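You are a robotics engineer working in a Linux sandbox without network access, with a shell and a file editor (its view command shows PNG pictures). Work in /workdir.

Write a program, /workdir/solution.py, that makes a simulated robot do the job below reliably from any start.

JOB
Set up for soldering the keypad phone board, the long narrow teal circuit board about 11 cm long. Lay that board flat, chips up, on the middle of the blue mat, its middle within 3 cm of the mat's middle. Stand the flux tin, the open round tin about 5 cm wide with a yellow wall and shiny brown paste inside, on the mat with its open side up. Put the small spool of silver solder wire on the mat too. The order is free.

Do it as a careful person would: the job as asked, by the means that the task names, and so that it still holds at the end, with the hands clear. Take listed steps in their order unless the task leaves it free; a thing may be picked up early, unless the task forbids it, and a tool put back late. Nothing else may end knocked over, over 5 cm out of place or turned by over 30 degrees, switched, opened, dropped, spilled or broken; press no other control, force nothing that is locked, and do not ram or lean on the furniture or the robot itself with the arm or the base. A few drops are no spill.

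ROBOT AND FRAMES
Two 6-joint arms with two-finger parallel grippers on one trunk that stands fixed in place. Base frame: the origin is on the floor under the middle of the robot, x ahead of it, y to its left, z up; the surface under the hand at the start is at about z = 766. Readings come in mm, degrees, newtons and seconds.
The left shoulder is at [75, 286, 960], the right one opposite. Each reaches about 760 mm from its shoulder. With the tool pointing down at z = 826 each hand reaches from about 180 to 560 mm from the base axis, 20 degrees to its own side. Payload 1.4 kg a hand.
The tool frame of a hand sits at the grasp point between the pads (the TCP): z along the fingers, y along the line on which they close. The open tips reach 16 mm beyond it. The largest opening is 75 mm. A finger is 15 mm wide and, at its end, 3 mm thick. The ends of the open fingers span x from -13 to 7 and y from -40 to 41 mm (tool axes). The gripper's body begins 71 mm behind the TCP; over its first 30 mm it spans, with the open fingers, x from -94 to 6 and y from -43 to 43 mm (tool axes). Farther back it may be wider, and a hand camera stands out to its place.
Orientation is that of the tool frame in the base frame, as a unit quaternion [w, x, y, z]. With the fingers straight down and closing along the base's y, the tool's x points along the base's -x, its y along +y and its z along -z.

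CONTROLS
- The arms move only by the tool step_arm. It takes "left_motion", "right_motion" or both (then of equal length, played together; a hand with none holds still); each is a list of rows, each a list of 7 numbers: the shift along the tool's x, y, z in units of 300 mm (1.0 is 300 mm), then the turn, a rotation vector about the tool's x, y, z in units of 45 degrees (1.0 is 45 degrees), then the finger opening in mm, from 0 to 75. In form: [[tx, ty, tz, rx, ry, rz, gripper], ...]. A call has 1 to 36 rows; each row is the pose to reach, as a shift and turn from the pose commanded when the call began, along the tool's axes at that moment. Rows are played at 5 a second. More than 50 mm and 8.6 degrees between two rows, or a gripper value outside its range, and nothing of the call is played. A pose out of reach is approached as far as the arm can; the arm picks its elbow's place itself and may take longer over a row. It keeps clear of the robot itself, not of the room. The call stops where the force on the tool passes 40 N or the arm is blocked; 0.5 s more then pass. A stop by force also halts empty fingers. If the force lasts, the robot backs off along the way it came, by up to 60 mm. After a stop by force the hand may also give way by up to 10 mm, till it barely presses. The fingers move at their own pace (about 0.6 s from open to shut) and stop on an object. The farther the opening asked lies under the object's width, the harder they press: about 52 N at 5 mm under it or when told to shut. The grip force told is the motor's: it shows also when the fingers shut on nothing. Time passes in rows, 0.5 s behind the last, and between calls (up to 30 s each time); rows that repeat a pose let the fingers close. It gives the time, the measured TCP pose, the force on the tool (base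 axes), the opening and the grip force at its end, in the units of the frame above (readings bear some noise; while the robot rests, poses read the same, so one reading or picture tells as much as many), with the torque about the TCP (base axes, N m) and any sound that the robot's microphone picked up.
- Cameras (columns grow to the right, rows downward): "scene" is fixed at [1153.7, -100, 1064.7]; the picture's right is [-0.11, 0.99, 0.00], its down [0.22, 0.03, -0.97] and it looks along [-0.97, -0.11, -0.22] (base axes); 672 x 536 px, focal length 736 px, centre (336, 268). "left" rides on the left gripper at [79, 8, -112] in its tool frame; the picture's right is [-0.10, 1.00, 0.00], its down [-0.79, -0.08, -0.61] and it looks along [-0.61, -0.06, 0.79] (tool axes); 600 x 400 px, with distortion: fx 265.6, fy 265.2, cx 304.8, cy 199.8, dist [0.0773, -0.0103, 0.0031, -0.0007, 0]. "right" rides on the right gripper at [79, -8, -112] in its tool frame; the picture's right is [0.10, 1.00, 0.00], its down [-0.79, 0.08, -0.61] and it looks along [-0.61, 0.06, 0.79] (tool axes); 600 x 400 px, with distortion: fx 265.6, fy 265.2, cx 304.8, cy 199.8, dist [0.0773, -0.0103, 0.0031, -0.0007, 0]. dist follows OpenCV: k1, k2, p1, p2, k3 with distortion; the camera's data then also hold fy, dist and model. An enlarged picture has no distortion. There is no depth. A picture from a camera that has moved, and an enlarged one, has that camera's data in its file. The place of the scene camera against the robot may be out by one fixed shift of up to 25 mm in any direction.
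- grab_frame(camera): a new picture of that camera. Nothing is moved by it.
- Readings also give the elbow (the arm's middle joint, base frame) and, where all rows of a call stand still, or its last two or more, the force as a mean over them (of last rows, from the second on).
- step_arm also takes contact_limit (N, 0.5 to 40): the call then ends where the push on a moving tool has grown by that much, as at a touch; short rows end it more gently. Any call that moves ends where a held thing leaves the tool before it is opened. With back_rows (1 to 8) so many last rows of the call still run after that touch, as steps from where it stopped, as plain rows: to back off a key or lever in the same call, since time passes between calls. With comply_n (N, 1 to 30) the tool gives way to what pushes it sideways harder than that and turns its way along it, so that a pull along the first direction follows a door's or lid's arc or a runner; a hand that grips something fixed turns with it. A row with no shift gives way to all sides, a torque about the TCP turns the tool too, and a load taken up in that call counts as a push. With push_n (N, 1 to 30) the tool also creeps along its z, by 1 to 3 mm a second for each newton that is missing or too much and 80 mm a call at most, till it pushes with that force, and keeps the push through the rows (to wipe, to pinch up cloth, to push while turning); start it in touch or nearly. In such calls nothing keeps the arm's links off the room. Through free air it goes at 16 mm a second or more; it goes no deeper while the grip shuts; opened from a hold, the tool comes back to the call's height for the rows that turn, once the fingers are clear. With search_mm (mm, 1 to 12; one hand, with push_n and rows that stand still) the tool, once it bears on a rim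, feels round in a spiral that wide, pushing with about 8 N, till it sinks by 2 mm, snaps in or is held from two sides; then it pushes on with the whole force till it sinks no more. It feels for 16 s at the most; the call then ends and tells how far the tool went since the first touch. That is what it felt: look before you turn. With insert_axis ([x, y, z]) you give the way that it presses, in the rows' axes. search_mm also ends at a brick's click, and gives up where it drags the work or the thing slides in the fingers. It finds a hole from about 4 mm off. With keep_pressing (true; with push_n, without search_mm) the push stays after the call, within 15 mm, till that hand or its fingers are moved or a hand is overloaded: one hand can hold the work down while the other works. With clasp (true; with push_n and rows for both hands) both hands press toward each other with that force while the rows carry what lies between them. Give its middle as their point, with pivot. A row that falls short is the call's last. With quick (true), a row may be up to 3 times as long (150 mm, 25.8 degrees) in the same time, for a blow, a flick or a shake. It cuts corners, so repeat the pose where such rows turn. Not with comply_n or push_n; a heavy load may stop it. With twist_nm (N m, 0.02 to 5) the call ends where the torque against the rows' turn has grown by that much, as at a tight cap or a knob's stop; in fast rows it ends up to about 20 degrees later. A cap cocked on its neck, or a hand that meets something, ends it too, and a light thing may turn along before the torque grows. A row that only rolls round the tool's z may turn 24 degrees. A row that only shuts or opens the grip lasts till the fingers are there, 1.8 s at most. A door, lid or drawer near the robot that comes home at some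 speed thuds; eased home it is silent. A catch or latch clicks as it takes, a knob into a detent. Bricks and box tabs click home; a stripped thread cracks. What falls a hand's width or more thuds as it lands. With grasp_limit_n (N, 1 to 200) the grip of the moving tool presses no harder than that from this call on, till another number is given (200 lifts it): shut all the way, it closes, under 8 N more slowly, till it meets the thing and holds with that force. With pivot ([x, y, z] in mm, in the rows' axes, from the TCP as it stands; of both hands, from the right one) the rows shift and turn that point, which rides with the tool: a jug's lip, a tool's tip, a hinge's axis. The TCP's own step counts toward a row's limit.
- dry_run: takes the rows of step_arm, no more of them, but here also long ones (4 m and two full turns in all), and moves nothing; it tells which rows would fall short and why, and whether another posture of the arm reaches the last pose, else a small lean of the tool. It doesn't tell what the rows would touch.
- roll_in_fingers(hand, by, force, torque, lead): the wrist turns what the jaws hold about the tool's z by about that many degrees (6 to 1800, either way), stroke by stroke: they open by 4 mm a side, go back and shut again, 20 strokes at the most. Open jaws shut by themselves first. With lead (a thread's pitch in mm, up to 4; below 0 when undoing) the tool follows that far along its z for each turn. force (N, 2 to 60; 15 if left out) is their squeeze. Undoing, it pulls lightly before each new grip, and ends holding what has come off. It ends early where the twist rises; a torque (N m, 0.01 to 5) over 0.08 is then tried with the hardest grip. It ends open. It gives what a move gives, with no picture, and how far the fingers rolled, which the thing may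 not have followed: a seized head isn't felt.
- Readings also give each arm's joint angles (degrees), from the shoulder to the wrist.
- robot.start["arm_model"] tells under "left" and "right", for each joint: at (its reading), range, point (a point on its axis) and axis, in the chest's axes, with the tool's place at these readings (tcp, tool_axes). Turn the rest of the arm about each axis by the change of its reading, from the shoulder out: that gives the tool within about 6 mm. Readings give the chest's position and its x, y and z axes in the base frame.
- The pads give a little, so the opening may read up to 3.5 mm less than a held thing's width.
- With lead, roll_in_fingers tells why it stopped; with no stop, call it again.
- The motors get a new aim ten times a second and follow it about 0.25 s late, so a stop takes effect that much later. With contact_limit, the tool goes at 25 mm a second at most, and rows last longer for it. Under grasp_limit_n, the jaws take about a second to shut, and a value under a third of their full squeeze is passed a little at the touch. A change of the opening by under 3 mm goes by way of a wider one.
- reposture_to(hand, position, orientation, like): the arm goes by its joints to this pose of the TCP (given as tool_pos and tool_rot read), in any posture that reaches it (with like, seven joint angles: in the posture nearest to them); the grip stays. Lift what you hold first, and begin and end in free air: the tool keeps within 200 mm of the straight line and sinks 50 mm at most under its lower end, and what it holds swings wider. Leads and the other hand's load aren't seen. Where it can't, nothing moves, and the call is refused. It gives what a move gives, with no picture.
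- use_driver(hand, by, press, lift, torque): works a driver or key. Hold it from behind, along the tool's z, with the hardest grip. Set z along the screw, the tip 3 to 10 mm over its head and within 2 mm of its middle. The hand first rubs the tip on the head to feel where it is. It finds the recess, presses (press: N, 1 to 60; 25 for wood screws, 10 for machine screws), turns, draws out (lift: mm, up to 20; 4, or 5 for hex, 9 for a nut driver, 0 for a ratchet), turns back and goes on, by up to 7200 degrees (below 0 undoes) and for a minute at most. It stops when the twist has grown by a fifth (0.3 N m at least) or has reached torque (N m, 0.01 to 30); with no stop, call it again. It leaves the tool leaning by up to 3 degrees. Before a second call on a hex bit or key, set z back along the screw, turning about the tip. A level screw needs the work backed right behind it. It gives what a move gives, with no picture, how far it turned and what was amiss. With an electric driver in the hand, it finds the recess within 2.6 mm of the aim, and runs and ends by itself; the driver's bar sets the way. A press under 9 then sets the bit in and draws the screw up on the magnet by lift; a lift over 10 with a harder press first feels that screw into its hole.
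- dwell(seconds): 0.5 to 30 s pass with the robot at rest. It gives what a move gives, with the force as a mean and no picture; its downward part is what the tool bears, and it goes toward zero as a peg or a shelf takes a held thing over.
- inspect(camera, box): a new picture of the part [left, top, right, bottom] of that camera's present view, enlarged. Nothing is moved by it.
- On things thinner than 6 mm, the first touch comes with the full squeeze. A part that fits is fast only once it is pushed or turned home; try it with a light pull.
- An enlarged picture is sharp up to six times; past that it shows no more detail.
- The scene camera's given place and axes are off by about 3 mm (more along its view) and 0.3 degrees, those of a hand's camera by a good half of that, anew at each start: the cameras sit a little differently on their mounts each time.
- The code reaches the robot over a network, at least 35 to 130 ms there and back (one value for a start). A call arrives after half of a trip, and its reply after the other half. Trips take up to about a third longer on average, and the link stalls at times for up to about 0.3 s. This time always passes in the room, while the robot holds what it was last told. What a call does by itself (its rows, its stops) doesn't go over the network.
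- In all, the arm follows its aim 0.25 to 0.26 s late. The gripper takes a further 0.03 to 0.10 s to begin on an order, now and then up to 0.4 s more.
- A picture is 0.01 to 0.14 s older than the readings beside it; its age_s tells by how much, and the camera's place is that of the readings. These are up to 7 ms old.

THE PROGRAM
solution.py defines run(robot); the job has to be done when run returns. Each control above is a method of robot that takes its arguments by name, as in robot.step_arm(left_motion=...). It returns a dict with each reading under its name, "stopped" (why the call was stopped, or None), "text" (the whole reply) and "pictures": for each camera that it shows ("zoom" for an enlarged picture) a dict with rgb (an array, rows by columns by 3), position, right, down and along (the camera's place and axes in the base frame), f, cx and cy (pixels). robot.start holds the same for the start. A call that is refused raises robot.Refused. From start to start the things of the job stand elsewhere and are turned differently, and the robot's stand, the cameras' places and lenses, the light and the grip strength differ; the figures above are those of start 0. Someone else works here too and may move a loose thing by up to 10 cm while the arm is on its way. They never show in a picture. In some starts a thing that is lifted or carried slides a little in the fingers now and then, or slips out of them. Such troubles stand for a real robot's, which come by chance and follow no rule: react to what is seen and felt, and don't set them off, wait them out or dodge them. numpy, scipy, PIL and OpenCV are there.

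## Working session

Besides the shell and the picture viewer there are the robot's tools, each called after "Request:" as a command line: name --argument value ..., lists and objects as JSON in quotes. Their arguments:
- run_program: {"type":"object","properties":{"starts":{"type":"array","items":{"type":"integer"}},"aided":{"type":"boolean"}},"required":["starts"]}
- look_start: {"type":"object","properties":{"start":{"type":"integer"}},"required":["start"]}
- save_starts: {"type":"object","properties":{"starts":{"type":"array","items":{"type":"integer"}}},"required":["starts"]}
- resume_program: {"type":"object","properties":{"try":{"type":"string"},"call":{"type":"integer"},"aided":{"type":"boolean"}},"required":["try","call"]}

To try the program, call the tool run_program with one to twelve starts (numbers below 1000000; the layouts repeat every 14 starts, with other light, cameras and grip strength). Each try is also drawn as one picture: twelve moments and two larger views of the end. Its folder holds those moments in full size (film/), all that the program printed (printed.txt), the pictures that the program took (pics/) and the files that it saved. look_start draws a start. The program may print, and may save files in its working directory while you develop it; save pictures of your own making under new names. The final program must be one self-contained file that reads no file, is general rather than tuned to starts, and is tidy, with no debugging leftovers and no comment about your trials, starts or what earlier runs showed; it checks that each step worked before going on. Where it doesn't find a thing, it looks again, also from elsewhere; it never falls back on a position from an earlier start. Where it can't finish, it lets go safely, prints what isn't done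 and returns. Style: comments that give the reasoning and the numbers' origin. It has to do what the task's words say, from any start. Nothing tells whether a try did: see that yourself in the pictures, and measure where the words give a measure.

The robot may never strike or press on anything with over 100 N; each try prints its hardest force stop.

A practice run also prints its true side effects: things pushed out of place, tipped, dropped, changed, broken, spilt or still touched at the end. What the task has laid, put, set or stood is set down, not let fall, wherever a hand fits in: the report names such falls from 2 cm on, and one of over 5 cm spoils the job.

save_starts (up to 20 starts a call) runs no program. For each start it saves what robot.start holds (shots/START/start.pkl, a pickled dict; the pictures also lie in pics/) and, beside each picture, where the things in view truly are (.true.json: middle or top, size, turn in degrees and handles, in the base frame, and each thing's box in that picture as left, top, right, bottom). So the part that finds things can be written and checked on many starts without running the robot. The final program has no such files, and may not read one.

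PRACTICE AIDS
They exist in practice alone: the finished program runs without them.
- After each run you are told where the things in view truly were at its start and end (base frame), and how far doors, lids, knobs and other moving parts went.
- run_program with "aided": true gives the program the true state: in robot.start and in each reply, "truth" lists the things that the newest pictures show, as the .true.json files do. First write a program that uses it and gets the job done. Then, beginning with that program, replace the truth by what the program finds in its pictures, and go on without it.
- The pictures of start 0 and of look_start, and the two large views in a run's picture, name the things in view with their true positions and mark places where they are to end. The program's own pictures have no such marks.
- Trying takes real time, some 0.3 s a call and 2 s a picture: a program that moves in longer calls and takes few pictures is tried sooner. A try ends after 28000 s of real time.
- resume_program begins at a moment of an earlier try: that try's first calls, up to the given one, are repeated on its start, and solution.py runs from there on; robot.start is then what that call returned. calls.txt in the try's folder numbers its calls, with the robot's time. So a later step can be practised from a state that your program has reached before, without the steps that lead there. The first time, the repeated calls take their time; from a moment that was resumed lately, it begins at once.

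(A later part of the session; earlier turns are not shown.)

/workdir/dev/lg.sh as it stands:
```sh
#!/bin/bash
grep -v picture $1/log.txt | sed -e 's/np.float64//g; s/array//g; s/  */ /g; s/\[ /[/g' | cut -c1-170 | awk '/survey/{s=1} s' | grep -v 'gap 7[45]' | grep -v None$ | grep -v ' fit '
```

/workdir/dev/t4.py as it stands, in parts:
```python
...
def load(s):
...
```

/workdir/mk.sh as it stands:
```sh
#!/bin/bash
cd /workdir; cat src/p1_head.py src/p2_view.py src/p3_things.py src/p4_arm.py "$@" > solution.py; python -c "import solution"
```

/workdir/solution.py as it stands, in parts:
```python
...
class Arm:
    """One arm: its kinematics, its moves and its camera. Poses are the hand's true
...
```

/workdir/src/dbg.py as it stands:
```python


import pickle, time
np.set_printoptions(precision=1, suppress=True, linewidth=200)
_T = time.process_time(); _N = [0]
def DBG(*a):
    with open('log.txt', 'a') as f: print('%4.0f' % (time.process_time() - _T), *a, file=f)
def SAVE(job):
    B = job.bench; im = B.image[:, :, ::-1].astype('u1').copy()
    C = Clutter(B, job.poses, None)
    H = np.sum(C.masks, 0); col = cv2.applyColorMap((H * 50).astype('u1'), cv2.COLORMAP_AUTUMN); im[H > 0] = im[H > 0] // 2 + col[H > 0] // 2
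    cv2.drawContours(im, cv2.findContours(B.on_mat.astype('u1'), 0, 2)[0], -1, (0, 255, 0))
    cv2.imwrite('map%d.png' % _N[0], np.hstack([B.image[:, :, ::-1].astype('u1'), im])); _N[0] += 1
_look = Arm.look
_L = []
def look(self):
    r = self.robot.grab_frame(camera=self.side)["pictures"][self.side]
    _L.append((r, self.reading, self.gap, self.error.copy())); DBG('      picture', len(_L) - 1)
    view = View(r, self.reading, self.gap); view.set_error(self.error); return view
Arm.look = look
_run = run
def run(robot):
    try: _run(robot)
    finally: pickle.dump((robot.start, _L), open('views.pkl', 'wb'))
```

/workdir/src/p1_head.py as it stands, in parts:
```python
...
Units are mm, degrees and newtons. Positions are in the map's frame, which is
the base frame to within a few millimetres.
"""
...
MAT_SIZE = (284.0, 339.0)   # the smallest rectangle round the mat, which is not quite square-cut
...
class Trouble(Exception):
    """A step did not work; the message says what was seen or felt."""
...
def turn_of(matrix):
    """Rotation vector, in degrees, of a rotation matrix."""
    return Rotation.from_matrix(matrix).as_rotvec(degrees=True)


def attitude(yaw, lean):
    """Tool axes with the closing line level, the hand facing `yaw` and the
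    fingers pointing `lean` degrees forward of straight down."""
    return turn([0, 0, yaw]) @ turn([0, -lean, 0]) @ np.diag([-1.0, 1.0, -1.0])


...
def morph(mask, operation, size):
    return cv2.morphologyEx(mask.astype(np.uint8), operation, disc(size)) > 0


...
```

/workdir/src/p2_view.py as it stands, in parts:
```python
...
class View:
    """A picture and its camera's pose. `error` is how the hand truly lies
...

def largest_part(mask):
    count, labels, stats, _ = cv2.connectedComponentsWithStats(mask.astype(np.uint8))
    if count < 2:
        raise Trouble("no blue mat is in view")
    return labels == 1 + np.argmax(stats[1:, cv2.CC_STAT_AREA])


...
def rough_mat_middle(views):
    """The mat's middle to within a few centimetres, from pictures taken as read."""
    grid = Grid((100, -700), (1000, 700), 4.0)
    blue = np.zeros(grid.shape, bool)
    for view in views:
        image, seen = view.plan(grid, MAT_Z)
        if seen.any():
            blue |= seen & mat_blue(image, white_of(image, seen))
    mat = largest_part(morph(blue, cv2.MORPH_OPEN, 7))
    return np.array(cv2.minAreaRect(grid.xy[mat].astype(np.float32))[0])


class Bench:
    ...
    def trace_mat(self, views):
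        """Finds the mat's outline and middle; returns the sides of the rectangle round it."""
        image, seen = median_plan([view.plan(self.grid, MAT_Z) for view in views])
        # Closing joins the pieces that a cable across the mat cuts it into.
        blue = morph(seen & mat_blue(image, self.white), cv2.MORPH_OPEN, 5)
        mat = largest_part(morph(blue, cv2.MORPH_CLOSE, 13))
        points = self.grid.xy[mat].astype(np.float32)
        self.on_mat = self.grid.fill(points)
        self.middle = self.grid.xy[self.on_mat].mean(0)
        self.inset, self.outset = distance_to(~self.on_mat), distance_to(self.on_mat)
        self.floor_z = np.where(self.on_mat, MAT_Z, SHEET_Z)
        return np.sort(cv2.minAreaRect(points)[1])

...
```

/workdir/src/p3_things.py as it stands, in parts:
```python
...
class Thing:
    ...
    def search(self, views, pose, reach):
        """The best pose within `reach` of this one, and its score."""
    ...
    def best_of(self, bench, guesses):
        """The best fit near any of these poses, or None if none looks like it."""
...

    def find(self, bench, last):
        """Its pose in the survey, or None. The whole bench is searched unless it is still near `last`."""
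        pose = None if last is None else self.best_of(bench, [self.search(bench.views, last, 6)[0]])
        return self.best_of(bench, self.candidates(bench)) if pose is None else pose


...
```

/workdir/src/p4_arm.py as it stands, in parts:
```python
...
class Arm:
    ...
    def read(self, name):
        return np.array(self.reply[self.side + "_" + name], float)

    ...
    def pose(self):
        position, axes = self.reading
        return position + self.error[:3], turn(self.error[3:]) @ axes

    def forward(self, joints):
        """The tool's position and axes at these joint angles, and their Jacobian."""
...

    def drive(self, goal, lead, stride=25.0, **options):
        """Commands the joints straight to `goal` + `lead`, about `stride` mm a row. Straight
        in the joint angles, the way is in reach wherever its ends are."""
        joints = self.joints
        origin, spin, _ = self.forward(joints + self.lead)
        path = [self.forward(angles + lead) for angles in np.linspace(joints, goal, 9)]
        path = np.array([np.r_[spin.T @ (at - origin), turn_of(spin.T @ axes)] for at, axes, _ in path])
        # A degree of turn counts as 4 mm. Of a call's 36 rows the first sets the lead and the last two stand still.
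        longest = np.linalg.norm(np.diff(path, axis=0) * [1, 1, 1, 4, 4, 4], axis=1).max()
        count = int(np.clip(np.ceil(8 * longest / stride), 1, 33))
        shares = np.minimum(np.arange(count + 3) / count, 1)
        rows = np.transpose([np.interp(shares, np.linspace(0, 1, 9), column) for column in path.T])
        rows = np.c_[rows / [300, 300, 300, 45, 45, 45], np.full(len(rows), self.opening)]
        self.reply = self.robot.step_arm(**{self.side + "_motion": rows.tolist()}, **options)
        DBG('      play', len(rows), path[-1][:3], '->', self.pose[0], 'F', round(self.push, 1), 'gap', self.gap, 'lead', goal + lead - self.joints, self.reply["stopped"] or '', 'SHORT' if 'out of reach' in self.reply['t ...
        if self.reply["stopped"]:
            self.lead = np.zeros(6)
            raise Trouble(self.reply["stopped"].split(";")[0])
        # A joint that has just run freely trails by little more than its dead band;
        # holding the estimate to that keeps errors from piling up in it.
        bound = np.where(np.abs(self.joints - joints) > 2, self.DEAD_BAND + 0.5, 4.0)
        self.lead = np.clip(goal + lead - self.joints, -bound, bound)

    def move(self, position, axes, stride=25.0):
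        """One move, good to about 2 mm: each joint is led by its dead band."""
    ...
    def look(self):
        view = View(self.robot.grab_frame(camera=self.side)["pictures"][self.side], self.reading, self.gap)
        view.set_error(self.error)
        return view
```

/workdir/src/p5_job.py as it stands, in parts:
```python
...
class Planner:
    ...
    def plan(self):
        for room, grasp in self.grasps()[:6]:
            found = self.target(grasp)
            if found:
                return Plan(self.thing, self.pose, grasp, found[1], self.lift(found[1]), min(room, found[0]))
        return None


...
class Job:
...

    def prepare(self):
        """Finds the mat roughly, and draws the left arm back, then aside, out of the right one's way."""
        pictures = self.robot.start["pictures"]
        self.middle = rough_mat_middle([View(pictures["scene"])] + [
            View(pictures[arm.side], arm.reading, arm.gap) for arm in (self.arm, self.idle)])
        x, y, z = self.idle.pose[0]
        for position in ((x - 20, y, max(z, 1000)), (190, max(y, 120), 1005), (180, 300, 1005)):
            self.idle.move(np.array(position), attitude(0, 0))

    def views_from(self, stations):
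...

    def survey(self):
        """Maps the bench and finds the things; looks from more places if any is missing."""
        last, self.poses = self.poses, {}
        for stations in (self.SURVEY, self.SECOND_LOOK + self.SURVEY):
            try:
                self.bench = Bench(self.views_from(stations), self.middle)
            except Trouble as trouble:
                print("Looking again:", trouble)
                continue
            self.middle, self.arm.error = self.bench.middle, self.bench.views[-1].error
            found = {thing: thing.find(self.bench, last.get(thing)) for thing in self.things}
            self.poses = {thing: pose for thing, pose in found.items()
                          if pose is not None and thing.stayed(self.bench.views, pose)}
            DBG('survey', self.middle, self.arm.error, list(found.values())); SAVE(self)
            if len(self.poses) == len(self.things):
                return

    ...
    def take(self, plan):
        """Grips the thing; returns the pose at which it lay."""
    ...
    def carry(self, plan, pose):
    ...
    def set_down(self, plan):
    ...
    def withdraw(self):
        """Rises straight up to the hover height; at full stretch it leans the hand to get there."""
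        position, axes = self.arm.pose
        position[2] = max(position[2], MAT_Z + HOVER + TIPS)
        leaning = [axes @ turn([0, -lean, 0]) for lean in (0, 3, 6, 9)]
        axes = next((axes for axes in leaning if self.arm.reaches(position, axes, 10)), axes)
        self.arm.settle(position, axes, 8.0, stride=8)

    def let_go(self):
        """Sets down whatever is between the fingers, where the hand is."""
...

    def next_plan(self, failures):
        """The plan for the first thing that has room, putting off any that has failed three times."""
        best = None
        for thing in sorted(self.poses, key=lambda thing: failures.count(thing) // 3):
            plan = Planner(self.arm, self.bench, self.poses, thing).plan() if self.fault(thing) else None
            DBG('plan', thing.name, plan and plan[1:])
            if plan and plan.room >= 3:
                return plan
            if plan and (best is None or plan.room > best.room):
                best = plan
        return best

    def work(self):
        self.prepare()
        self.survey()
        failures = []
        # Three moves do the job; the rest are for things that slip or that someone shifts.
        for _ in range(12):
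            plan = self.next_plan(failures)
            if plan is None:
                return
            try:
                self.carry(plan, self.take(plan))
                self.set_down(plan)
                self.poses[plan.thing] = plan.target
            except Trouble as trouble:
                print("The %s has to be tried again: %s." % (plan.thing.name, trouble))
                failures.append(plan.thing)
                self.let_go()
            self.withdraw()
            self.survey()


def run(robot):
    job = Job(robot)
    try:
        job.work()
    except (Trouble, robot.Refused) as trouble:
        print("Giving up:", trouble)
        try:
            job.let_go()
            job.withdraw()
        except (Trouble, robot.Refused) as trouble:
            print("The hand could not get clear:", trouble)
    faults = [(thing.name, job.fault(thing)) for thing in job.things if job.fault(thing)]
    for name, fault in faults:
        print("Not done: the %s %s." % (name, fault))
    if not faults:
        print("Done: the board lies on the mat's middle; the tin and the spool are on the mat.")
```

```bash
cd /workdir && grep -v picture runs/010_start14/log.txt | sed -e 's/np.float64//g; s/array//g; s/  */ /g; s/\[ /[/g' | cut -c1-200 | awk '/survey/{s=1} s' | head -70; ls runs/010_start14 runs/010_start14/film; grep -n -i "left the tool" runs/010_start14/calls.txt | cut -c1-300
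```

```text
 30 survey [451.1 -182.4] [-6.7 2. -0.5 1.4 -2.8 -1.1] [([444. , -83. , 770.5, 0. ]), ([348.5, 12.9, 765.5, 0. ]), ([413.3, 25.1, 766. , 90. ])]
 32 plan keypad phone board (([444. , -83. , 770.5, 0. ]), Grasp(turn=0, lean=0, opening=59.0), ([447.8, -177.9, 770. , 10. ]), (11.0), (12.793798446655273))
 32 play 9 [-68.7 26.5 120.2] -> [441.2 -84.3 833.3] F 0.0 gap 58.9 lead [-0.1 0.8 -0.8 0. 0.1 0.3] 
 32 play 4 [-2. 1.4 -3.1] -> [446.3 -82.1 836.5] F -0.4 gap 58.9 lead [-0.2 0.4 0.4 -0.1 -0.3 0.4] 
 32 look True (94, 105) [-6.4 1.5 -1.2 1.3 -3. -1. ] [444.4 -83.4 770. 0. ] 0.77
 32 play 7 [1.4 -0.6 39.9] -> [444.7 -83.9 800.6] F 1.7 gap 58.9 lead [-0.1 1.5 -0.5 0.5 -0.2 0.4] 
 32 look True (61, 71) [-6.5 0.9 -1.2 1.2 -3. -1. ] [444.4 -83. 770. 0. ] 0.76
 32 play 6 [-1.4 4.9 10. ] -> [444.7 -81.8 788.3] F 0.6 gap 58.9 lead [0.2 0.9 -0.1 -0.1 -0.2 0.1] 
 32 play 6 [1. -1.8 5.8] -> [445.4 -81.1 785.2] F 2.2 gap 58.9 lead [-0. 0.8 0.9 -0.6 -0.1 -0.4] 
 32 down -0.8 1.9 2.2
 32 play 6 [0.4 -2.6 5. ] -> [446.1 -82.7 785.3] F 5.1 gap 58.9 lead [-0.2 0.9 1.8 -1.4 -0.3 -0.4] 
 32 down -0.7 7.0 5.1
 32 play 6 [1.5 -0.2 5.1] -> [445.7 -82.6 785.1] F 6.3 gap 59.0 lead [-0.1 1.9 1.2 -1. -0.2 -0.4] 
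 32 down -0.9 11.8 6.3
 32 play 4 [0. 0. 0.] -> [445.1 -84.6 784.8] F 4.6 gap 36.7 lead [0. 1.8 1.3 -1.4 -0.5 0.1] 
 32 play 6 [-4.3 5.6 -38.2] -> [445. -82.5 794.7] F -2.0 gap 36.7 lead [0.2 -0.9 -0.5 0.9 -0.3 0.5] 
 32 play 7 [-2.8 -28.4 1.3] -> [447.5 -105.5 797.3] F -2.2 gap 36.7 lead [-0.3 -1. 0.6 0. 0.2 -0.4] 
 32 play 7 [2.5 -24.6 1.1] -> [446.7 -131.6 797.7] F -0.3 gap 36.7 lead [-0.1 -0.7 0.2 0.2 0.2 -0.2] 
 32 play 7 [0.7 -22.8 0.8] -> [448.4 -148.7 798.1] F 0.5 gap 21.5 lead [-0.6 -1.2 1.4 -0.6 0.1 -1.5] stopped in row 6 (right hand): the held thing left the tool; the commanded pose is now the measured
 32 play 4 [0. 0. 0.] -> [449.2 -149. 798.2] F 0.2 gap 0.0 lead [0. 0.1 -0.1 0.1 0. 0. ] 
 32 play 8 [0.3 -0.4 -44.3] -> [448.8 -149.6 833.4] F -1.9 gap 0.0 lead [0.1 -1.5 0.4 -0.2 0.1 0. ] 
 32 play 14 [181.5 -12.4 -156.5] -> [280.8 -181.7 1003.7] F 1.4 gap 74.9 lead [0.1 -0.5 0.3 0.3 -0.1 0.6] 
 32 play 8 [-42.8 -92.8 38.8] -> [319.6 -272.8 965.6] F 0.9 gap 74.9 lead [-0.2 0.3 -0.3 0.2 0.2 -0.3] 
 32 play 9 [-124. 21.7 40.5] -> [440.5 -251.2 918.3] F -0.5 gap 74.9 lead [-0.1 0.5 -0.1 -0. 0.1 0.1] 
 32 play 9 [-3.3 140.4 7. ] -> [438.1 -110.2 907.5] F -0.3 gap 74.9 lead [-0.2 0.7 -0.6 0. 0.4 0.4] 
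 32 play 11 [48.4 122.1 3.7] -> [390.7 8.6 900.2] F -1.8 gap 74.9 lead [0.1 0.7 -0.5 0.1 -0.2 -0.2] 
 32 play 8 [84.3 -8. -60.4] -> [324.4 -40.6 950.3] F 0.5 gap 74.9 lead [-0.1 -1.2 1. 0. -0.2 0.5] 
 32 play 8 [-21.3 -107.5 4. ] -> [380. -133.3 944.4] F 1.0 gap 74.9 lead [-0.2 -1.1 0.4 -0.3 0. -0.3] 
 47 fit keypad phone board [445.5 -146.5 771. 7.1] 0.71 True
 48 fit flux tin [348.5 12.5 765.5 0. ] 0.92 True
 48 fit solder spool [413.7 25.1 766. 90. ] 0.5 True
 48 stayed keypad phone board 0.52
 48 stayed flux tin 0.81
 48 stayed solder spool 0.36
 48 survey [451.3 -183.3] [-6.4 2.1 -1. 1.4 -2.8 -1.1] [([445.5, -146.5, 771. , 7.1]), ([348.5, 12.5, 765.5, 0. ]), ([413.7, 25.1, 766. , 90. ])]
 49 plan keypad phone board (([445.5, -146.5, 771. , 7.1]), Grasp(turn=0, lean=0, opening=59.0), ([446.1, -178.4, 770. , 7.1]), (11.0), (12.190698623657227))
 49 play 9 [-68.5 -20.2 117.2] -> [444.4 -147.3 834.2] F 1.2 gap 59.4 lead [-0.2 0.2 0.4 -0.9 -0.1 -0.4] 
 49 look True (84, 99) [-7.1 0.3 -1.1 1.2 -3.1 -1.2] [445.9 -146.1 770. 6.7] 0.8
 49 play 7 [-3. 4.2 38.8] -> [445.6 -148. 796. ] F 1.2 gap 59.4 lead [-0.1 0.5 0.1 -0.4 -0.4 0.6] 
 50 look True (57, 59) [-6.9 -0.3 -0.6 1.1 -3.1 -1.1] [445.9 -146.1 770. 6.7] 0.79
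 50 play 5 [0.5 4.4 7.5] -> [446.3 -146.2 789.1] F 1.3 gap 59.4 lead [0.1 0.5 0.1 -0.1 -0.5 0.6] 
 50 play 6 [0.9 0. 7.1] -> [444.9 -146.2 785.7] F 3.4 gap 59.4 lead [0.1 0.9 0.3 -0.6 -0.7 0.3] 
 50 down -0.3 1.6 3.4
 50 play 6 [-1.3 -0.3 4.9] -> [445.1 -146.2 785.4] F 4.6 gap 59.4 lead [0. 1.2 0.8 -1.7 -0.7 0. ] 
 50 down -0.6 6.3 4.6
 50 play 6 [-1. 0.2 4.9] -> [445.3 -146.1 784.9] F 7.6 gap 59.7 lead [0. 1.9 0.6 -2.2 -0.5 0.3] 
 50 down -1.1 10.8 7.6
 50 play 4 [0. 0. 0.] -> [445.7 -146.4 785.1] F 7.0 gap 36.8 lead [0. 1.9 0.6 -2. -0.6 0.3] 
 50 play 6 [-1.8 1.1 -35.6] -> [444.3 -147. 791.5] F -2.3 gap 36.8 lead [0.1 -1.2 -0.6 0.6 -0.7 0.5] 
 50 play 5 [-1.9 -2. -5.5] -> [446.7 -146.6 798.2] F -1.7 gap 36.8 lead [0.1 -1.2 -0.5 0.5 0.1 0.6] 
 50 play 5 [3.1 -17.3 4.2] -> [446.8 -162.4 797.7] F -0.8 gap 36.8 lead [-0.1 -1.1 0.1 0. -0.2 -0.1] 
 50 play 6 [2.1 -17.5 1.1] -> [445.7 -178.9 796. ] F -0.5 gap 36.7 lead [-0.1 -0.7 -0.6 0.5 0.3 -0.3] 
 50 over (64, 68) [-7.3 -0.8 -0.8 1.1 -3.1 -1.2]
 50 play 5 [0.3 0.8 16.1] -> [446.4 -178.9 789.4] F 0.3 gap 36.7 lead [-0.1 0.6 -0.6 0.1 -0.1 -0.3] 
 50 play 6 [3.7 0.7 9. ] -> [445.7 -179.8 785.3] F 2.6 gap 36.7 lead [-0.1 0.9 -0. -0.2 -0.5 -0.2] 
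 50 down -0.7 0.9 2.6
 50 play 6 [0.1 1.5 5.5] -> [445.6 -179.3 785.1] F 4.6 gap 36.7 lead [0. 1.4 0.3 -1. -0.5 0.3] 
 50 down -0.9 5.7 4.6
 50 play 6 [-0.8 0.8 5. ] -> [445.6 -179. 784.9] F 7.8 gap 36.7 lead [0.1 1.9 0.5 -1.8 -0.6 0.3] 
 50 down -1.1 10.5 7.8
 50 play 4 [-0.7 -2.5 -16.7] -> [445.2 -179. 785.3] F 1.3 gap 36.7 lead [-0.1 0.1 0. 0. 0. 0.1] 
 50 play 4 [0. 0. 0.] -> [445.4 -182.3 785.5] F 1.7 gap 58.8 lead [0.2 0.3 -0.4 0.1 -0.5 0.2] 
 50 play 10 [1.2 -0.4 -58.1] -> [444.1 -182.5 832.3] F -2.1 gap 58.8 lead [0.1 -0.7 -1.4 1. -0.5 0.2] 
 50 play 14 [174.5 19.8 -156. ] -> [281.5 -183.3 1001.5] F 1.4 gap 74.8 lead [0.2 -0.5 0.3 0.6 -0.4 0.7] 
 50 play 8 [-44. -93.2 36.5] -> [323.2 -273.4 970.4] F 2.1 gap 74.8 lead [-0.1 0.2 0.9 -0.4 0.2 -0.3] 
 50 play 9 [-121.6 22.1 43.4] -> [438.9 -252.9 915.7] F -1.6 gap 74.8 lead [0.1 0.3 -0.3 -0.1 -0.3 0. ] 
 50 play 9 [-5.4 139.1 7.1] -> [441.6 -112.4 908.9] F 1.0 gap 74.8 lead [0. 0.2 0.4 -0.5 0.2 0.4] 
 50 play 11 [48.7 123. 6.6] -> [390.4 7.9 897.7] F -0.6 gap 74.8 lead [0.1 0.8 -0.6 0. -0.3 -0.4] 
 50 play 8 [80.4 -8.2 -70. ] -> [321.8 -43.9 949.6] F 0.2 gap 74.8 lead [-0.1 -0.6 -0.1 0.4 -0.2 0.4] 
 50 play 8 [-25.4 -106.4 3. ] -> [382.5 -133.5 945.6] F -0.1 gap 74.8 lead [-0.1 -1. 0.5 -0.3 -0. -0.1] 
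runs/010_start14:
calls.txt
film
film.png
log.txt
map0.png
map1.png
map2.png
map3.png
map4.png
pics
printed.txt
solution.py
views.pkl

runs/010_start14/film:
00_0s.png
01_13s.png
02_61s.png
03_73s.png
04_86s.png
05_125s.png
06_141s.png
07_178s.png
08_200s.png
09_225s.png
10_274s.png
11_297s.png
```

View /workdir/runs/010_start14/film.png

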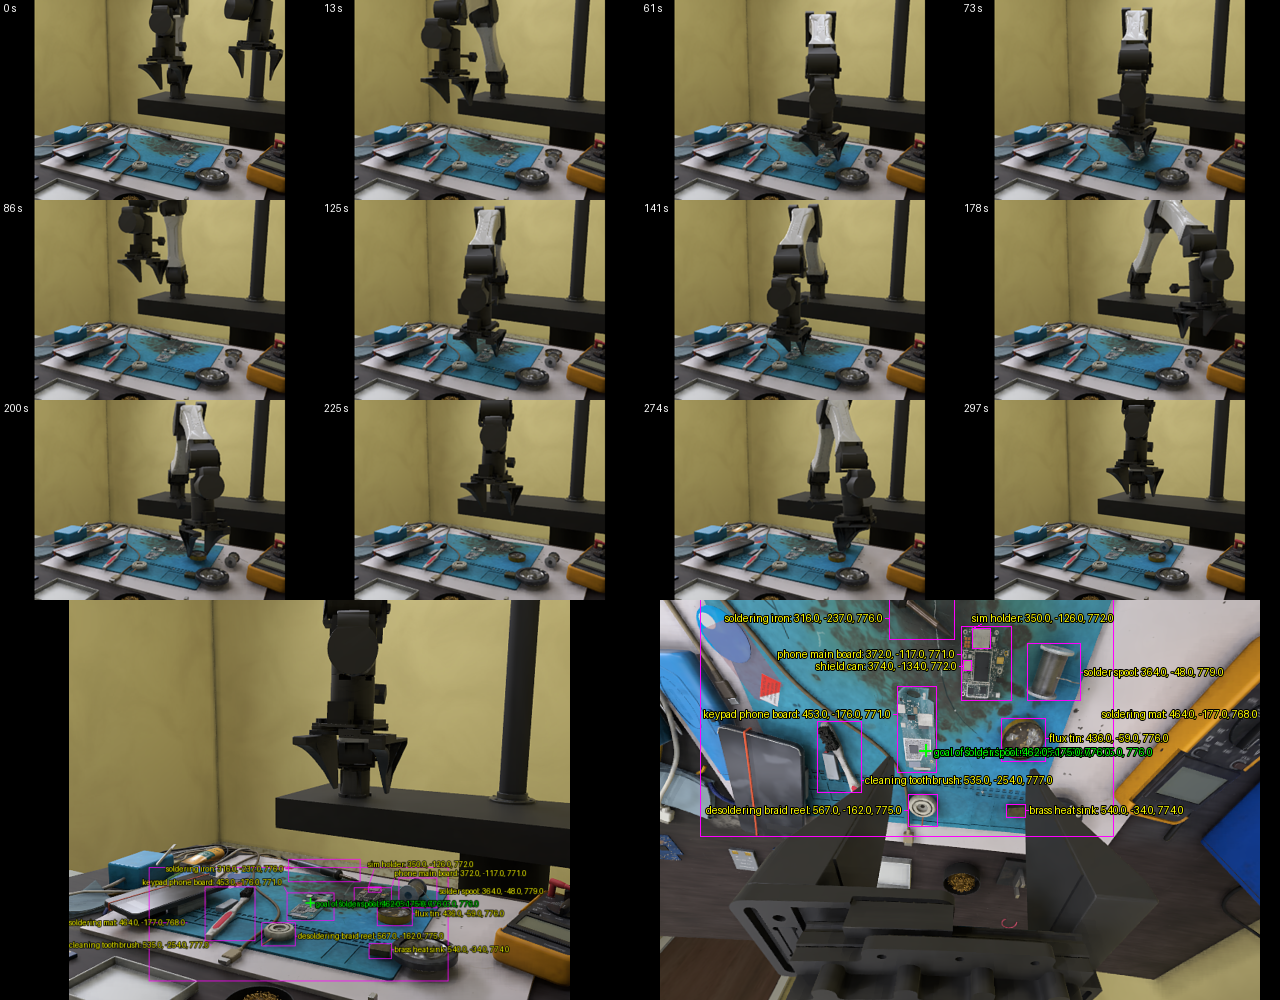

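```bash
cd /workdir && for s in 12 13 15 16 17 18 19; do echo == $s; dev/lg.sh runs/010_start$s | grep -E "survey|plan|look False|Looking" | cut -c1-175; done; cat runs/010_start*/log.txt | grep -c SHORT;  cat runs/010_start*/log.txt | grep stayed | awk '{print $3,$NF}' | sort | awk '{a[$1]=a[$1]" "$2} END{for(k in a) print k, a[k]}'; cat runs/010_start*/log.txt | grep ' fit ' | awk '{print $3,$(NF-1),$NF}' | sort | uniq -c | awk '{a[$2]=a[$2]" "$3($4=="True"?"":"F")"x"$1} END{for(k in a) print k, a[k]}'
```

```text
== 12
 30 survey [448.1 -180.8] [-8.7 2.3 2.1 -0.6 -3.1 0.5] [([440.7, -80.9, 771. , 0. ]), ([293.4, 4.2, 764.5, 0. ]), ([409.5, 27.5, 766.5, 90. ])]
 32 plan keypad phone board (([440.7, -80.9, 771. , 0. ]), Grasp(turn=0, lean=0, opening=59.0), ([445.8, -176.6, 770. , 10. ]), (11.0), (11.58759880065918))
 39 survey [448.6 -180.9] [-7.6 2.3 1. -0.7 -3. 0.4] [([446.6, -178.5, 770.5, 9.5]), ([294. , 3.6, 765.5, 0. ]), ([410.3, 27.5, 766.5, 90. ])]
 42 plan flux tin (([294. , 3.6, 765.5, 0. ]), Grasp(turn=-15, lean=9, opening=68.0), ([338.1, -65.8, 770. , -60. ]), (11.0), (8.590700149536133))
 49 survey [449.2 -181.7] [-7. 2.3 1.1 -0.6 -3.1 0.6] [([447. , -178.9, 770.5, 9.5]), ([339.6, -67.3, 770. , -60. ]), ([410.3, 27.2, 766.5, 90. ])]
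 50 plan solder spool (([410.3, 27.2, 766.5, 90. ]), Grasp(turn=0, lean=9, opening=61.0), ([446.6, -59.9, 770. , 90. ]), (11.0), (26.968996047973633))
 57 survey [449.8 -181.8] [-7. 2. 1.7 -0.6 -3. 0.7] [([447.4, -178.5, 770.5, 10. ]), ([339.5, -67.1, 770.5, -60. ]), ([447.4, -63.1, 770.5, 88.8])]
== 13
 29 survey [453.1 -175.7] [-3.9 1.4 1.8 -0.3 0.4 1.4] [([444.7, -75.7, 770.5, 0.6]), ([331. , 11.9, 766. , 0. ]), ([413.3, 33.1, 766.5, 90. ])]
 31 plan keypad phone board (([444.7, -75.7, 770.5, 0.6]), Grasp(turn=0, lean=0, opening=59.0), ([449.5, -171.6, 770. , 10.6]), (11.0), (12.599998474121094))
 38 survey [452. -175.9] [-5.1 1.5 1.5 -0.3 0.4 1.5] [([447.3, -171.9, 770.5, 10.6]), ([329.9, 12.3, 766. , 0. ]), ([412. , 33.5, 766. , 90. ])]
 40 plan flux tin (([329.9, 12.3, 766. , 0. ]), Grasp(turn=75, lean=9, opening=68.0), ([352.1, -60.7, 770. , 0. ]), (11.0), (11.0))
 46 survey [451.7 -174.4] [-4.4 0.9 1.1 -0.2 0.4 1.6] [([447.7, -171.5, 770.5, 11. ]), ([353.3, -62.1, 769.5, 0. ]), ([412. , 33.2, 766. , 91.2])]
 48 plan solder spool (([412. , 33.2, 766. , 91.2]), Grasp(turn=0, lean=9, opening=61.0), ([438. , -54.9, 770. , 91.2]), (11.0), (25.9844970703125))
 48 look False (7, 14) [-4.4 0.9 1.1 -0.2 0.4 1.6] [412. 34. 766. 90.] 0.48
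 54 survey [452. -175.3] [-4. 0.7 2.3 -0.2 0.5 1.6] [([447.7, -171.9, 770.5, 11. ]), ([353.2, -62.2, 770. , 0. ]), ([438.9, -57. , 770.5, 91.2])]
== 15
 30 survey [453.9 -129.7] [-5.3 1.9 2.9 0.4 -1.1 0.4] [([445.7, -30.1, 770.5, 0. ]), ([330.4, 52.7, 766.5, 0. ]), ([414.5, 77.9, 767. , 90. ])]
 32 plan keypad phone board (([445.7, -30.1, 770.5, 0. ]), Grasp(turn=0, lean=0, opening=59.0), ([449.5, -124. , 770. , 10. ]), (11.0), (13.5906982421875))
 39 survey [453. -130.1] [-4.8 1.6 2.6 0.3 -1.1 0.2] [([452.2, -126.6, 770.5, 10.5]), ([330.5, 52.3, 766. , 0. ]), ([414.7, 77.9, 766.5, 90. ])]
 42 plan flux tin (([330.5, 52.3, 766. , 0. ]), Grasp(turn=75, lean=9, opening=68.0), ([352.9, -14.7, 770. , 0. ]), (11.0), (8.0))
 48 survey [452.7 -130.5] [-4.6 1.4 3. 0.3 -1. 0.2] [([452.2, -126.6, 770.5, 10.5]), ([354.4, -17.7, 770. , 0. ]), ([414. , 77.6, 766.5, 90. ])]
 50 plan solder spool (([414. , 77.6, 766.5, 90. ]), Grasp(turn=0, lean=12, opening=61.0), ([445. , -9.1, 770. , 90. ]), (11.0), (31.0))
 57 survey [453.3 -130.8] [-5. 1.6 2.5 0.3 -1.2 0.4] [([452.6, -126.6, 770.5, 10.5]), ([354.8, -18.1, 770. , 0. ]), ([450.3, -10.2, 770. , 90. ])]
== 16
 31 survey [453.6 -128.7] [-5.6 1.7 1.1 -0.3 -1.3 2.2] [([445.4, -28.7, 770.5, 0.6]), ([326.2, 69.5, 766. , 0. ]), ([414.3, 80.3, 765.5, 90. ])]
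 32 plan keypad phone board (([445.4, -28.7, 770.5, 0.6]), Grasp(turn=0, lean=0, opening=59.0), ([450.7, -124.5, 770. , 10.6]), (11.0), (11.996898651123047))
 39 survey [453.7 -128.1] [-6.7 1.8 1.3 -0.1 -1.4 2.3] [([448.5, -124.5, 770.5, 11. ]), ([325.4, 70.1, 765.5, 0. ]), ([413.9, 80.8, 766.5, 90. ])]
 42 plan flux tin (([325.4, 70.1, 765.5, 0. ]), Grasp(turn=60, lean=9, opening=68.0), ([349.6, -13.7, 770. , 0. ]), (11.0), (12.0))
 49 survey [453.9 -128.2] [-6.3 1.7 1.4 -0.1 -1.3 2.4] [([448.5, -124.5, 770.5, 11. ]), ([349.3, -13.9, 769.5, 0. ]), ([413.5, 81.2, 766.5, 90. ])]
 51 plan solder spool (([413.5, 81.2, 766.5, 90. ]), Grasp(turn=0, lean=15, opening=61.0), ([442.7, -7.1, 770. , 90. ]), (11.0), (33.0))
 58 survey [454.5 -128. ] [-6.1 1.9 1.5 -0.1 -1.4 2.4] [([449.3, -124.4, 771. , 11. ]), ([350. , -14.1, 770. , 0. ]), ([441.4, -2.8, 771.5, 90. ])]
== 17
 30 survey [499.5 -178.9] [-7.2 1.1 1.4 1.6 -0.7 1.2] [([491.5, -78.8, 771. , 0.6]), ([380.2, 26.3, 765.5, 0. ]), ([460.8, 30.4, 765.5, 90. ])]
 32 plan keypad phone board (([491.5, -78.8, 771. , 0.6]), Grasp(turn=0, lean=6, opening=59.0), ([500.1, -176.5, 770. , 20.6]), (11.0), (11.984498977661133))
 39 survey [499.5 -178.8] [-7.4 2.1 1.1 1.8 -0.5 1.2] [([501.3, -176.5, 770.5, 20.6]), ([380.2, 26.7, 765.5, 0. ]), ([460.6, 30.4, 766. , 90. ])]
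 41 plan flux tin (([380.2, 26.7, 765.5, 0. ]), Grasp(turn=45, lean=9, opening=68.0), ([398.5, -63.9, 770. , 30. ]), (11.0), (11.787599563598633))
 49 survey [499.4 -178.7] [-7.2 1.5 1.6 1.8 -0.4 1.3] [([501.7, -176.9, 770.5, 20.6]), ([397.7, -68.1, 770.5, 30. ]), ([460.6, 30.4, 766. , 90. ])]
 51 plan solder spool (([460.6, 30.4, 766. , 90. ]), Grasp(turn=0, lean=15, opening=61.0), ([488.5, -57.8, 770. , 90. ]), (11.0), (31.0))
 51 look False (8, 14) [-7.2 1.5 1.6 1.8 -0.4 1.3] [462.1 32.3 766. 90. ] 0.47
 58 survey [500.6 -178.9] [-6.8 1.6 1.3 1.8 -0.6 1.3] [([502.1, -176.5, 770.5, 20.6]), ([398.6, -68.4, 770. , 30. ]), ([487.7, -55. , 771.5, 90. ])]
== 18
 29 survey [455.4 -120.9] [-2.4 1.2 0.8 -3.1 1.6 3.4] [([445.6, -20.7, 771. , 0.6]), ([346.7, 61.6, 766. , 0. ]), ([413.7, 86.9, 767. , 91.5])]
 31 plan keypad phone board (([445.6, -20.7, 771. , 0.6]), Grasp(turn=0, lean=0, opening=59.0), ([452.7, -114.4, 770. , 10.6]), (11.0), (11.996898651123047))
 38 survey [455.6 -120.1] [-2.3 0.4 -1.9 -3.4 1.6 3.4] [([455.8, -114.8, 770.5, 11. ]), ([347.1, 61.6, 766. , 0. ]), ([414.4, 87.3, 766.5, 90.3])]
 40 plan flux tin (([347.1, 61.6, 766. , 0. ]), Grasp(turn=105, lean=9, opening=56.0), ([354.4, -5.9, 770. , 0. ]), (11.0), (9.590700149536133))
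 47 survey [455.7 -120.5] [-1.9 0.4 -1.3 -3.2 1.5 3.5] [([455.8, -114.8, 770.5, 10.6]), ([353.3, -11.5, 770. , 0. ]), ([414. , 87.3, 766.5, 91.5])]
 49 plan solder spool (([414. , 87.3, 766.5, 91.5]), Grasp(turn=0, lean=9, opening=61.0), ([453.6, 0.9, 770. , 91.5]), (11.0), (29.1968994140625))
 56 survey [454.8 -120.3] [-2.8 0.6 -1.2 -3.4 1.6 3.4] [([455.4, -114.8, 770.5, 10.6]), ([352.9, -11.5, 770. , 0. ]), ([456.8, 8.5, 771. , 91.5])]
== 19
 31 survey [499.1 -131.3] [-6.8 2. 0.3 -0.6 -2.6 -2.1] [([491.7, -31.2, 770.5, 0. ]), ([367.1, 79.3, 765.5, 0. ]), ([431.3, 87.1, 766.5, 5.9])]
 32 plan keypad phone board (([491.7, -31.2, 770.5, 0. ]), Grasp(turn=0, lean=12, opening=59.0), ([498. , -130.1, 770. , 20. ]), (11.0), (12.599998474121094))
 39 survey [499.3 -131.5] [-7.1 2.2 0.8 -0.5 -2.4 -2.2] [([495.1, -131.9, 770.5, 20.5]), ([367.1, 79.3, 765.5, 0. ]), ([431.3, 87.1, 766.5, 5.9])]
 41 plan flux tin (([367.1, 79.3, 765.5, 0. ]), Grasp(turn=30, lean=9, opening=68.0), ([398.1, -16.3, 770. , 30. ]), (11.0), (11.996898651123047))
 49 survey [499.4 -131.9] [-7.6 1.7 1.3 -0.4 -2.4 -2.2] [([495.1, -132.3, 770.5, 20.5]), ([402. , -17.2, 769.5, 30. ]), ([430.7, 86.7, 767. , 5.9])]
 52 plan solder spool (([430.7, 86.7, 767. , 5.9]), Grasp(turn=0, lean=18, opening=61.0), ([488.3, -10.5, 770. , 5.9]), (11.0), (10.0))
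 59 survey [498.4 -131.9] [-8.7 2.6 2.1 -0.6 -2.3 -2.1] [([494. , -131.9, 770.5, 20.5]), ([400.4, -17. , 770. , 30. ]), ([486.1, -11.1, 770.5, 5.9])]
0
flux  0.71 0.73 0.73 0.73 0.74 0.74 0.75 0.75 0.75 0.76 0.77 0.77 0.78 0.78 0.78 0.79 0.79 0.79 0.8 0.8 0.81 0.81 0.81 0.82 0.82 0.82 0.82 0.84 0.84 0.84 0.84 0.84 0.85
solder  0.32 0.34 0.34 0.35 0.35 0.35 0.35 0.35 0.35 0.36 0.36 0.36 0.37 0.37 0.37 0.37 0.37 0.37 0.39 0.39 0.39 0.39 0.39 0.41 0.44 0.45 0.49 0.51 0.52 0.52 0.53 0.53 0.53
keypad  0.39 0.41 0.47 0.47 0.48 0.48 0.48 0.49 0.49 0.49 0.5 0.5 0.5 0.5 0.5 0.51 0.51 0.51 0.51 0.51 0.51 0.52 0.52 0.52 0.52 0.52 0.52 0.52 0.53 0.53 0.53 0.53 0.53
flux  0.79x1 0.8x5 0.81x2 0.82x3 0.83x2 0.84x1 0.87x1 0.88x1 0.89x3 0.9x3 0.91x6 0.92x5
solder  0.3Fx1 0.3x4 0.31Fx1 0.31x7 0.32x3 0.33x1 0.43x3 0.45x2 0.46x1 0.48x4 0.49x4 0.5x3 0.51x2 0.52x1 0.53x1 0.54x2 0.56x3 0.57x1 0.59x4 0.63x1 0.64x1
keypad  0.58x1 0.59x2 0.61x3 0.63x2 0.64x1 0.65x9 0.66x1 0.67x1 0.68x2 0.69x6 0.7x4 0.71x1
```

```bash
cd /workdir && cp -r src dev/src_v2 && python - <<'EOF'
import re
def sub(path, old, new):
    s = open(path).read()
    assert s.count(old) == 1, (path, s.count(old), old[:60])
    open(path, 'w').write(s.replace(old, new))

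# ---- head
sub('src/p1_head.py', "the base frame to within a few millimetres.", "the base frame to within about a centimetre.")

# ---- rough middle
sub('src/p2_view.py', '''def largest_part(mask):
    count, labels, stats, _ = cv2.connectedComponentsWithStats(mask.astype(np.uint8))
    if count < 2:
        raise Trouble("no blue mat is in view")
    return labels == 1 + np.argmax(stats[1:, cv2.CC_STAT_AREA])
''', '''def mat_patch(blue, grid):
    """The largest patch of blue. Even with its stains and all that lies on it, a good
    quarter of the mat shows."""
    _, labels, stats, _ = cv2.connectedComponentsWithStats(blue.astype(np.uint8))
    areas = stats[1:, cv2.CC_STAT_AREA] * grid.step ** 2
    if not (areas > np.prod(MAT_SIZE) / 4).any():
        raise Trouble("no blue mat is in view")
    return labels == 1 + areas.argmax()
''')
sub('src/p2_view.py', "mat = largest_part(morph(blue, cv2.MORPH_OPEN, 7))", "mat = mat_patch(morph(blue, cv2.MORPH_OPEN, 7), grid)")
sub('src/p2_view.py', "mat = largest_part(morph(blue, cv2.MORPH_CLOSE, 13))", "mat = mat_patch(morph(blue, cv2.MORPH_CLOSE, 13), self.grid)")

# ---- rows
sub('src/p4_arm.py', '''    def drive(self, goal, lead, stride=25.0, **options):
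        """Commands the joints straight to `goal` + `lead`, about `stride` mm a row. Straight
        in the joint angles, the way is in reach wherever its ends are."""
        joints = self.joints
        origin, spin, _ = self.forward(joints + self.lead)
        path = [self.forward(angles + lead) for angles in np.linspace(joints, goal, 9)]
        path = np.array([np.r_[spin.T @ (at - origin), turn_of(spin.T @ axes)] for at, axes, _ in path])
        # A degree of turn counts as 4 mm. Of a call's 36 rows the first sets the lead and the last two stand still.
        longest = np.linalg.norm(np.diff(path, axis=0) * [1, 1, 1, 4, 4, 4], axis=1).max()
        count = int(np.clip(np.ceil(8 * longest / stride), 1, 33))
        shares = np.minimum(np.arange(count + 3) / count, 1)
        rows = np.transpose([np.interp(shares, np.linspace(0, 1, 9), column) for column in path.T])
        rows = np.c_[rows / [300, 300, 300, 45, 45, 45], np.full(len(rows), self.opening)]
''', '''    def rows(self, start, end, stride):
        """Shifts and turns from the commanded pose, about `stride` mm apart, that run straight
        through the joint angles. Such a way is in reach wherever its ends are."""
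        origin, spin, _ = self.forward(self.joints + self.lead)
        path = [self.forward(angles) for angles in np.linspace(start, end, 9)]
        path = np.array([np.r_[spin.T @ (at - origin), turn_of(spin.T @ axes)] for at, axes, _ in path])
        # A degree of turn counts as 4 mm. 30 rows leave room for the rest of a call's 36.
        longest = np.linalg.norm(np.diff(path, axis=0) * [1, 1, 1, 4, 4, 4], axis=1).max()
        count = int(np.clip(np.ceil(8 * longest / stride), 1, 30))
        shares = np.arange(1, count + 1) / count
        return np.transpose([np.interp(shares, np.linspace(0, 1, 9), column) for column in path.T])

    def drive(self, goal, lead, stride=25.0, **options):
        """Commands the joints to `goal` + `lead`."""
        joints = self.joints
        # The change of lead moves nothing, so it goes as fast as a row allows (8.6 degrees).
        path = np.vstack([self.rows(joints + self.lead, joints + lead, 34.0),
                          self.rows(joints + lead, goal + lead, stride)])
        # Two rows at rest let the arm catch up and give the force as a mean.
        rows = np.vstack([path, path[-1], path[-1]]) / [300, 300, 300, 45, 45, 45]
        rows = np.c_[rows, np.full(len(rows), self.opening)]
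''')

# ---- job
sub('src/p5_job.py', '''    def prepare(self):
        """Finds the mat roughly, and draws the left arm back, then aside, out of the right one's way."""
        pictures = self.robot.start["pictures"]
        self.middle = rough_mat_middle([View(pictures["scene"])] + [
            View(pictures[arm.side], arm.reading, arm.gap) for arm in (self.arm, self.idle)])
        x, y, z = self.idle.pose[0]
        for position in ((x - 20, y, max(z, 1000)), (190, max(y, 120), 1005), (180, 300, 1005)):
            self.idle.move(np.array(position), attitude(0, 0))
''', '''    def make_way(self):
        """Draws the left hand back, then aside to the front of its shoulder. The right arm
        reaches all of the mat, and unlike the left one need not cross the hot air station."""
        x, y, z = self.idle.pose[0]
        for position in ((x - 20, y, max(z, 1000)), (190, max(y, 120), 1005), (180, 300, 1005)):
            self.idle.move(np.array(position), attitude(0, 0))

    def find_mat(self):
        """The mat's rough middle, from the first pictures or else by looking round."""
        pictures = self.robot.start["pictures"]
        views = [View(pictures["scene"]), View(pictures["right"], self.arm.reading, self.arm.gap),
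                 View(pictures["left"], *self.idle_at_first)]
        try:
            return rough_mat_middle(views)
        except Trouble as trouble:
            print("Looking round:", trouble)
        position = self.arm.pose[0]
        for yaw in (-40, 0, 40):
            self.arm.move(position, attitude(yaw, 20))
            views.append(self.arm.look())
        return rough_mat_middle(views)
''')
EOF
grep -n "idle_at_first" src/p5_job.py
```

```text
145:                 View(pictures["left"], *self.idle_at_first)]
```

```bash
cd /workdir && python - <<'EOF'
def sub(path, old, new):
    s = open(path).read()
    assert s.count(old) == 1, (path, s.count(old), old[:60])
    open(path, 'w').write(s.replace(old, new))
P = 'src/p5_job.py'
sub(P, '''    def find_mat(self):
        """The mat's rough middle, from the first pictures or else by looking round."""
        pictures = self.robot.start["pictures"]
        views = [View(pictures["scene"]), View(pictures["right"], self.arm.reading, self.arm.gap),
                 View(pictures["left"], *self.idle_at_first)]
        try:
''', '''    def find_mat(self, views):
        """The mat's rough middle, from these views or else by looking round."""
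        try:
''')
sub(P, '''    def survey(self):
        """Maps the bench and finds the things; looks from more places if any is missing."""
        last, self.poses = self.poses, {}
''', '''    def survey(self, expected):
        """Maps the bench and finds the things; looks from more places if any is missing."""
        self.poses = {}
''')
sub(P, "thing.find(self.bench, last.get(thing))", "thing.find(self.bench, expected.get(thing))")
sub(P, '''    def next_plan(self, failures):''', '''    def get_clear(self, attempts=3):
        """Empties the hand and lifts it. A thing that slips out meanwhile stops the arm, so it goes again."""
        try:
            self.let_go()
            self.withdraw()
        except Trouble:
            if attempts == 1:
                raise
            self.get_clear(attempts - 1)

    def next_plan(self, failures):''')
sub(P, '''        self.prepare()
        self.survey()
        failures = []
''', '''        pictures = self.robot.start["pictures"]
        views = [View(pictures[arm.side], arm.reading, arm.gap) for arm in (self.arm, self.idle)]
        self.make_way()
        self.middle = self.find_mat(views + [View(pictures["scene"])])
        self.survey({})
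        failures = []
''')
sub(P, '''            try:
                self.carry(plan, self.take(plan))
                self.set_down(plan)
                self.poses[plan.thing] = plan.target
            except Trouble as trouble:
                print("The %s has to be tried again: %s." % (plan.thing.name, trouble))
                failures.append(plan.thing)
                self.let_go()
            self.withdraw()
            self.survey()
''', '''            expected = dict(self.poses)
            try:
                self.carry(plan, self.take(plan))
                self.set_down(plan)
                expected[plan.thing] = plan.target
            except Trouble as trouble:
                print("The %s has to be tried again: %s." % (plan.thing.name, trouble))
                failures.append(plan.thing)
            self.get_clear()
            self.survey(expected)
''')
sub(P, '''        try:
            job.let_go()
            job.withdraw()
        except''', '''        try:
            job.get_clear()
        except''')
sub('src/p3_things.py', '''    def find(self, bench, last):
        """Its pose in the survey, or None. The whole bench is searched unless it is still near `last`."""
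        pose = None if last is None else self.best_of(bench, [self.search(bench.views, last, 6)[0]])
''', '''    def find(self, bench, expected):
        """Its pose in the survey, or None. The whole bench is searched unless it shows where it is expected."""
        pose = None if expected is None else self.best_of(bench, [self.search(bench.views, expected, 6)[0]])
''')
EOF
./mk.sh src/p5_job.py src/dbg.py
cat > dev/t5.py <<'EOF'
import sys, pickle, glob, numpy as np
sys.path.insert(0, '/workdir')
import solution as S
S.DBG = lambda *a: None
class R: pass
orig = S.mat_patch
def mp(blue, grid):
    m = orig(blue, grid); print('  share %.2f' % (m.sum() * grid.step ** 2 / np.prod(S.MAT_SIZE)), end=''); return m
S.mat_patch = mp
for s in range(20):
    r = R(); r.start = pickle.load(open('shots/%d/start.pkl' % s, 'rb'))
    a, b = S.Arm(r, 'right'), S.Arm(r, 'left'); p = r.start['pictures']
    v = [S.View(p[x.side], x.reading, x.gap) for x in (a, b)] + [S.View(p['scene'])]
    print(s, end=''); print(S.rough_mat_middle(v), end=''); print(S.rough_mat_middle(v[2:]))
EOF
python dev/t5.py
```

```text
0  share 0.72[ 434.4 -167. ]  share 0.40[ 435.7 -177.5]
1  share 0.64[ 445.3 -116.2]  share 0.27[ 445.7 -131.1]
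2  share 0.70[ 455.8 -140.4]  share 0.36[ 470.7 -158.3]
3  share 0.69[ 491.2 -190.2]  share 0.39[ 495.3 -193.9]
4  share 0.66[ 442.5 -110.4]  share 0.36[439.7 -95.5]
5  share 0.65[ 501.7 -123.2]  share 0.39[ 508.2 -102.5]
6  share 0.61[ 492.7 -115.9]  share 0.39[ 494.2 -123.3]
7  share 0.59[459.7 -78.2]  share 0.34[463.4 -72.5]
8  share 0.75[ 521.1 -204. ]  share 0.45[ 493.7 -186.5]
9  share 0.73[ 475.1 -202.9]  share 0.39[ 474.  -176.1]
10  share 0.51[ 505.  -150.1]  share 0.26[ 500.8 -124.1]
11  share 0.81[ 465.9 -180.3]  share 0.27[ 438.8 -168.5]
12  share 0.63[ 447.8 -177.6]  share 0.33[ 473.1 -200.2]
13  share 0.61[ 460.5 -157.6]  share 0.40[ 463.6 -167.9]
14  share 0.69[ 452.8 -169.9]  share 0.26[ 461.4 -163.6]
15  share 0.66[ 439.5 -116. ]  share 0.40[ 440.3 -131.1]
16  share 0.45[ 476.7 -134.5]  share 0.26[ 468.4 -107.6]
17  share 0.65[ 511.1 -183.5]  share 0.41[ 512.7 -192.2]
18  share 0.74[ 460.7 -130.4]  share 0.38[ 457.7 -107.6]
19  share 0.68[ 512.  -128.1]  share 0.38[ 523.3 -118.9]
```

```bash
cd /workdir && python - <<'EOF'
def sub(path, old, new):
    s = open(path).read()
    assert s.count(old) == 1, (path, s.count(old), old[:60])
    open(path, 'w').write(s.replace(old, new))
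sub('src/p2_view.py', '''    """The largest patch of blue. Even with its stains and all that lies on it, a good
    quarter of the mat shows."""''', '''    """The largest patch of blue, if it can be the mat: despite its stains and all that
    lies on it, far more than a sixth of the mat shows blue."""''')
sub('src/p2_view.py', "np.prod(MAT_SIZE) / 4)", "np.prod(MAT_SIZE) / 6)")
EOF
./mk.sh src/p5_job.py src/dbg.py
```

```text
(no output)
```

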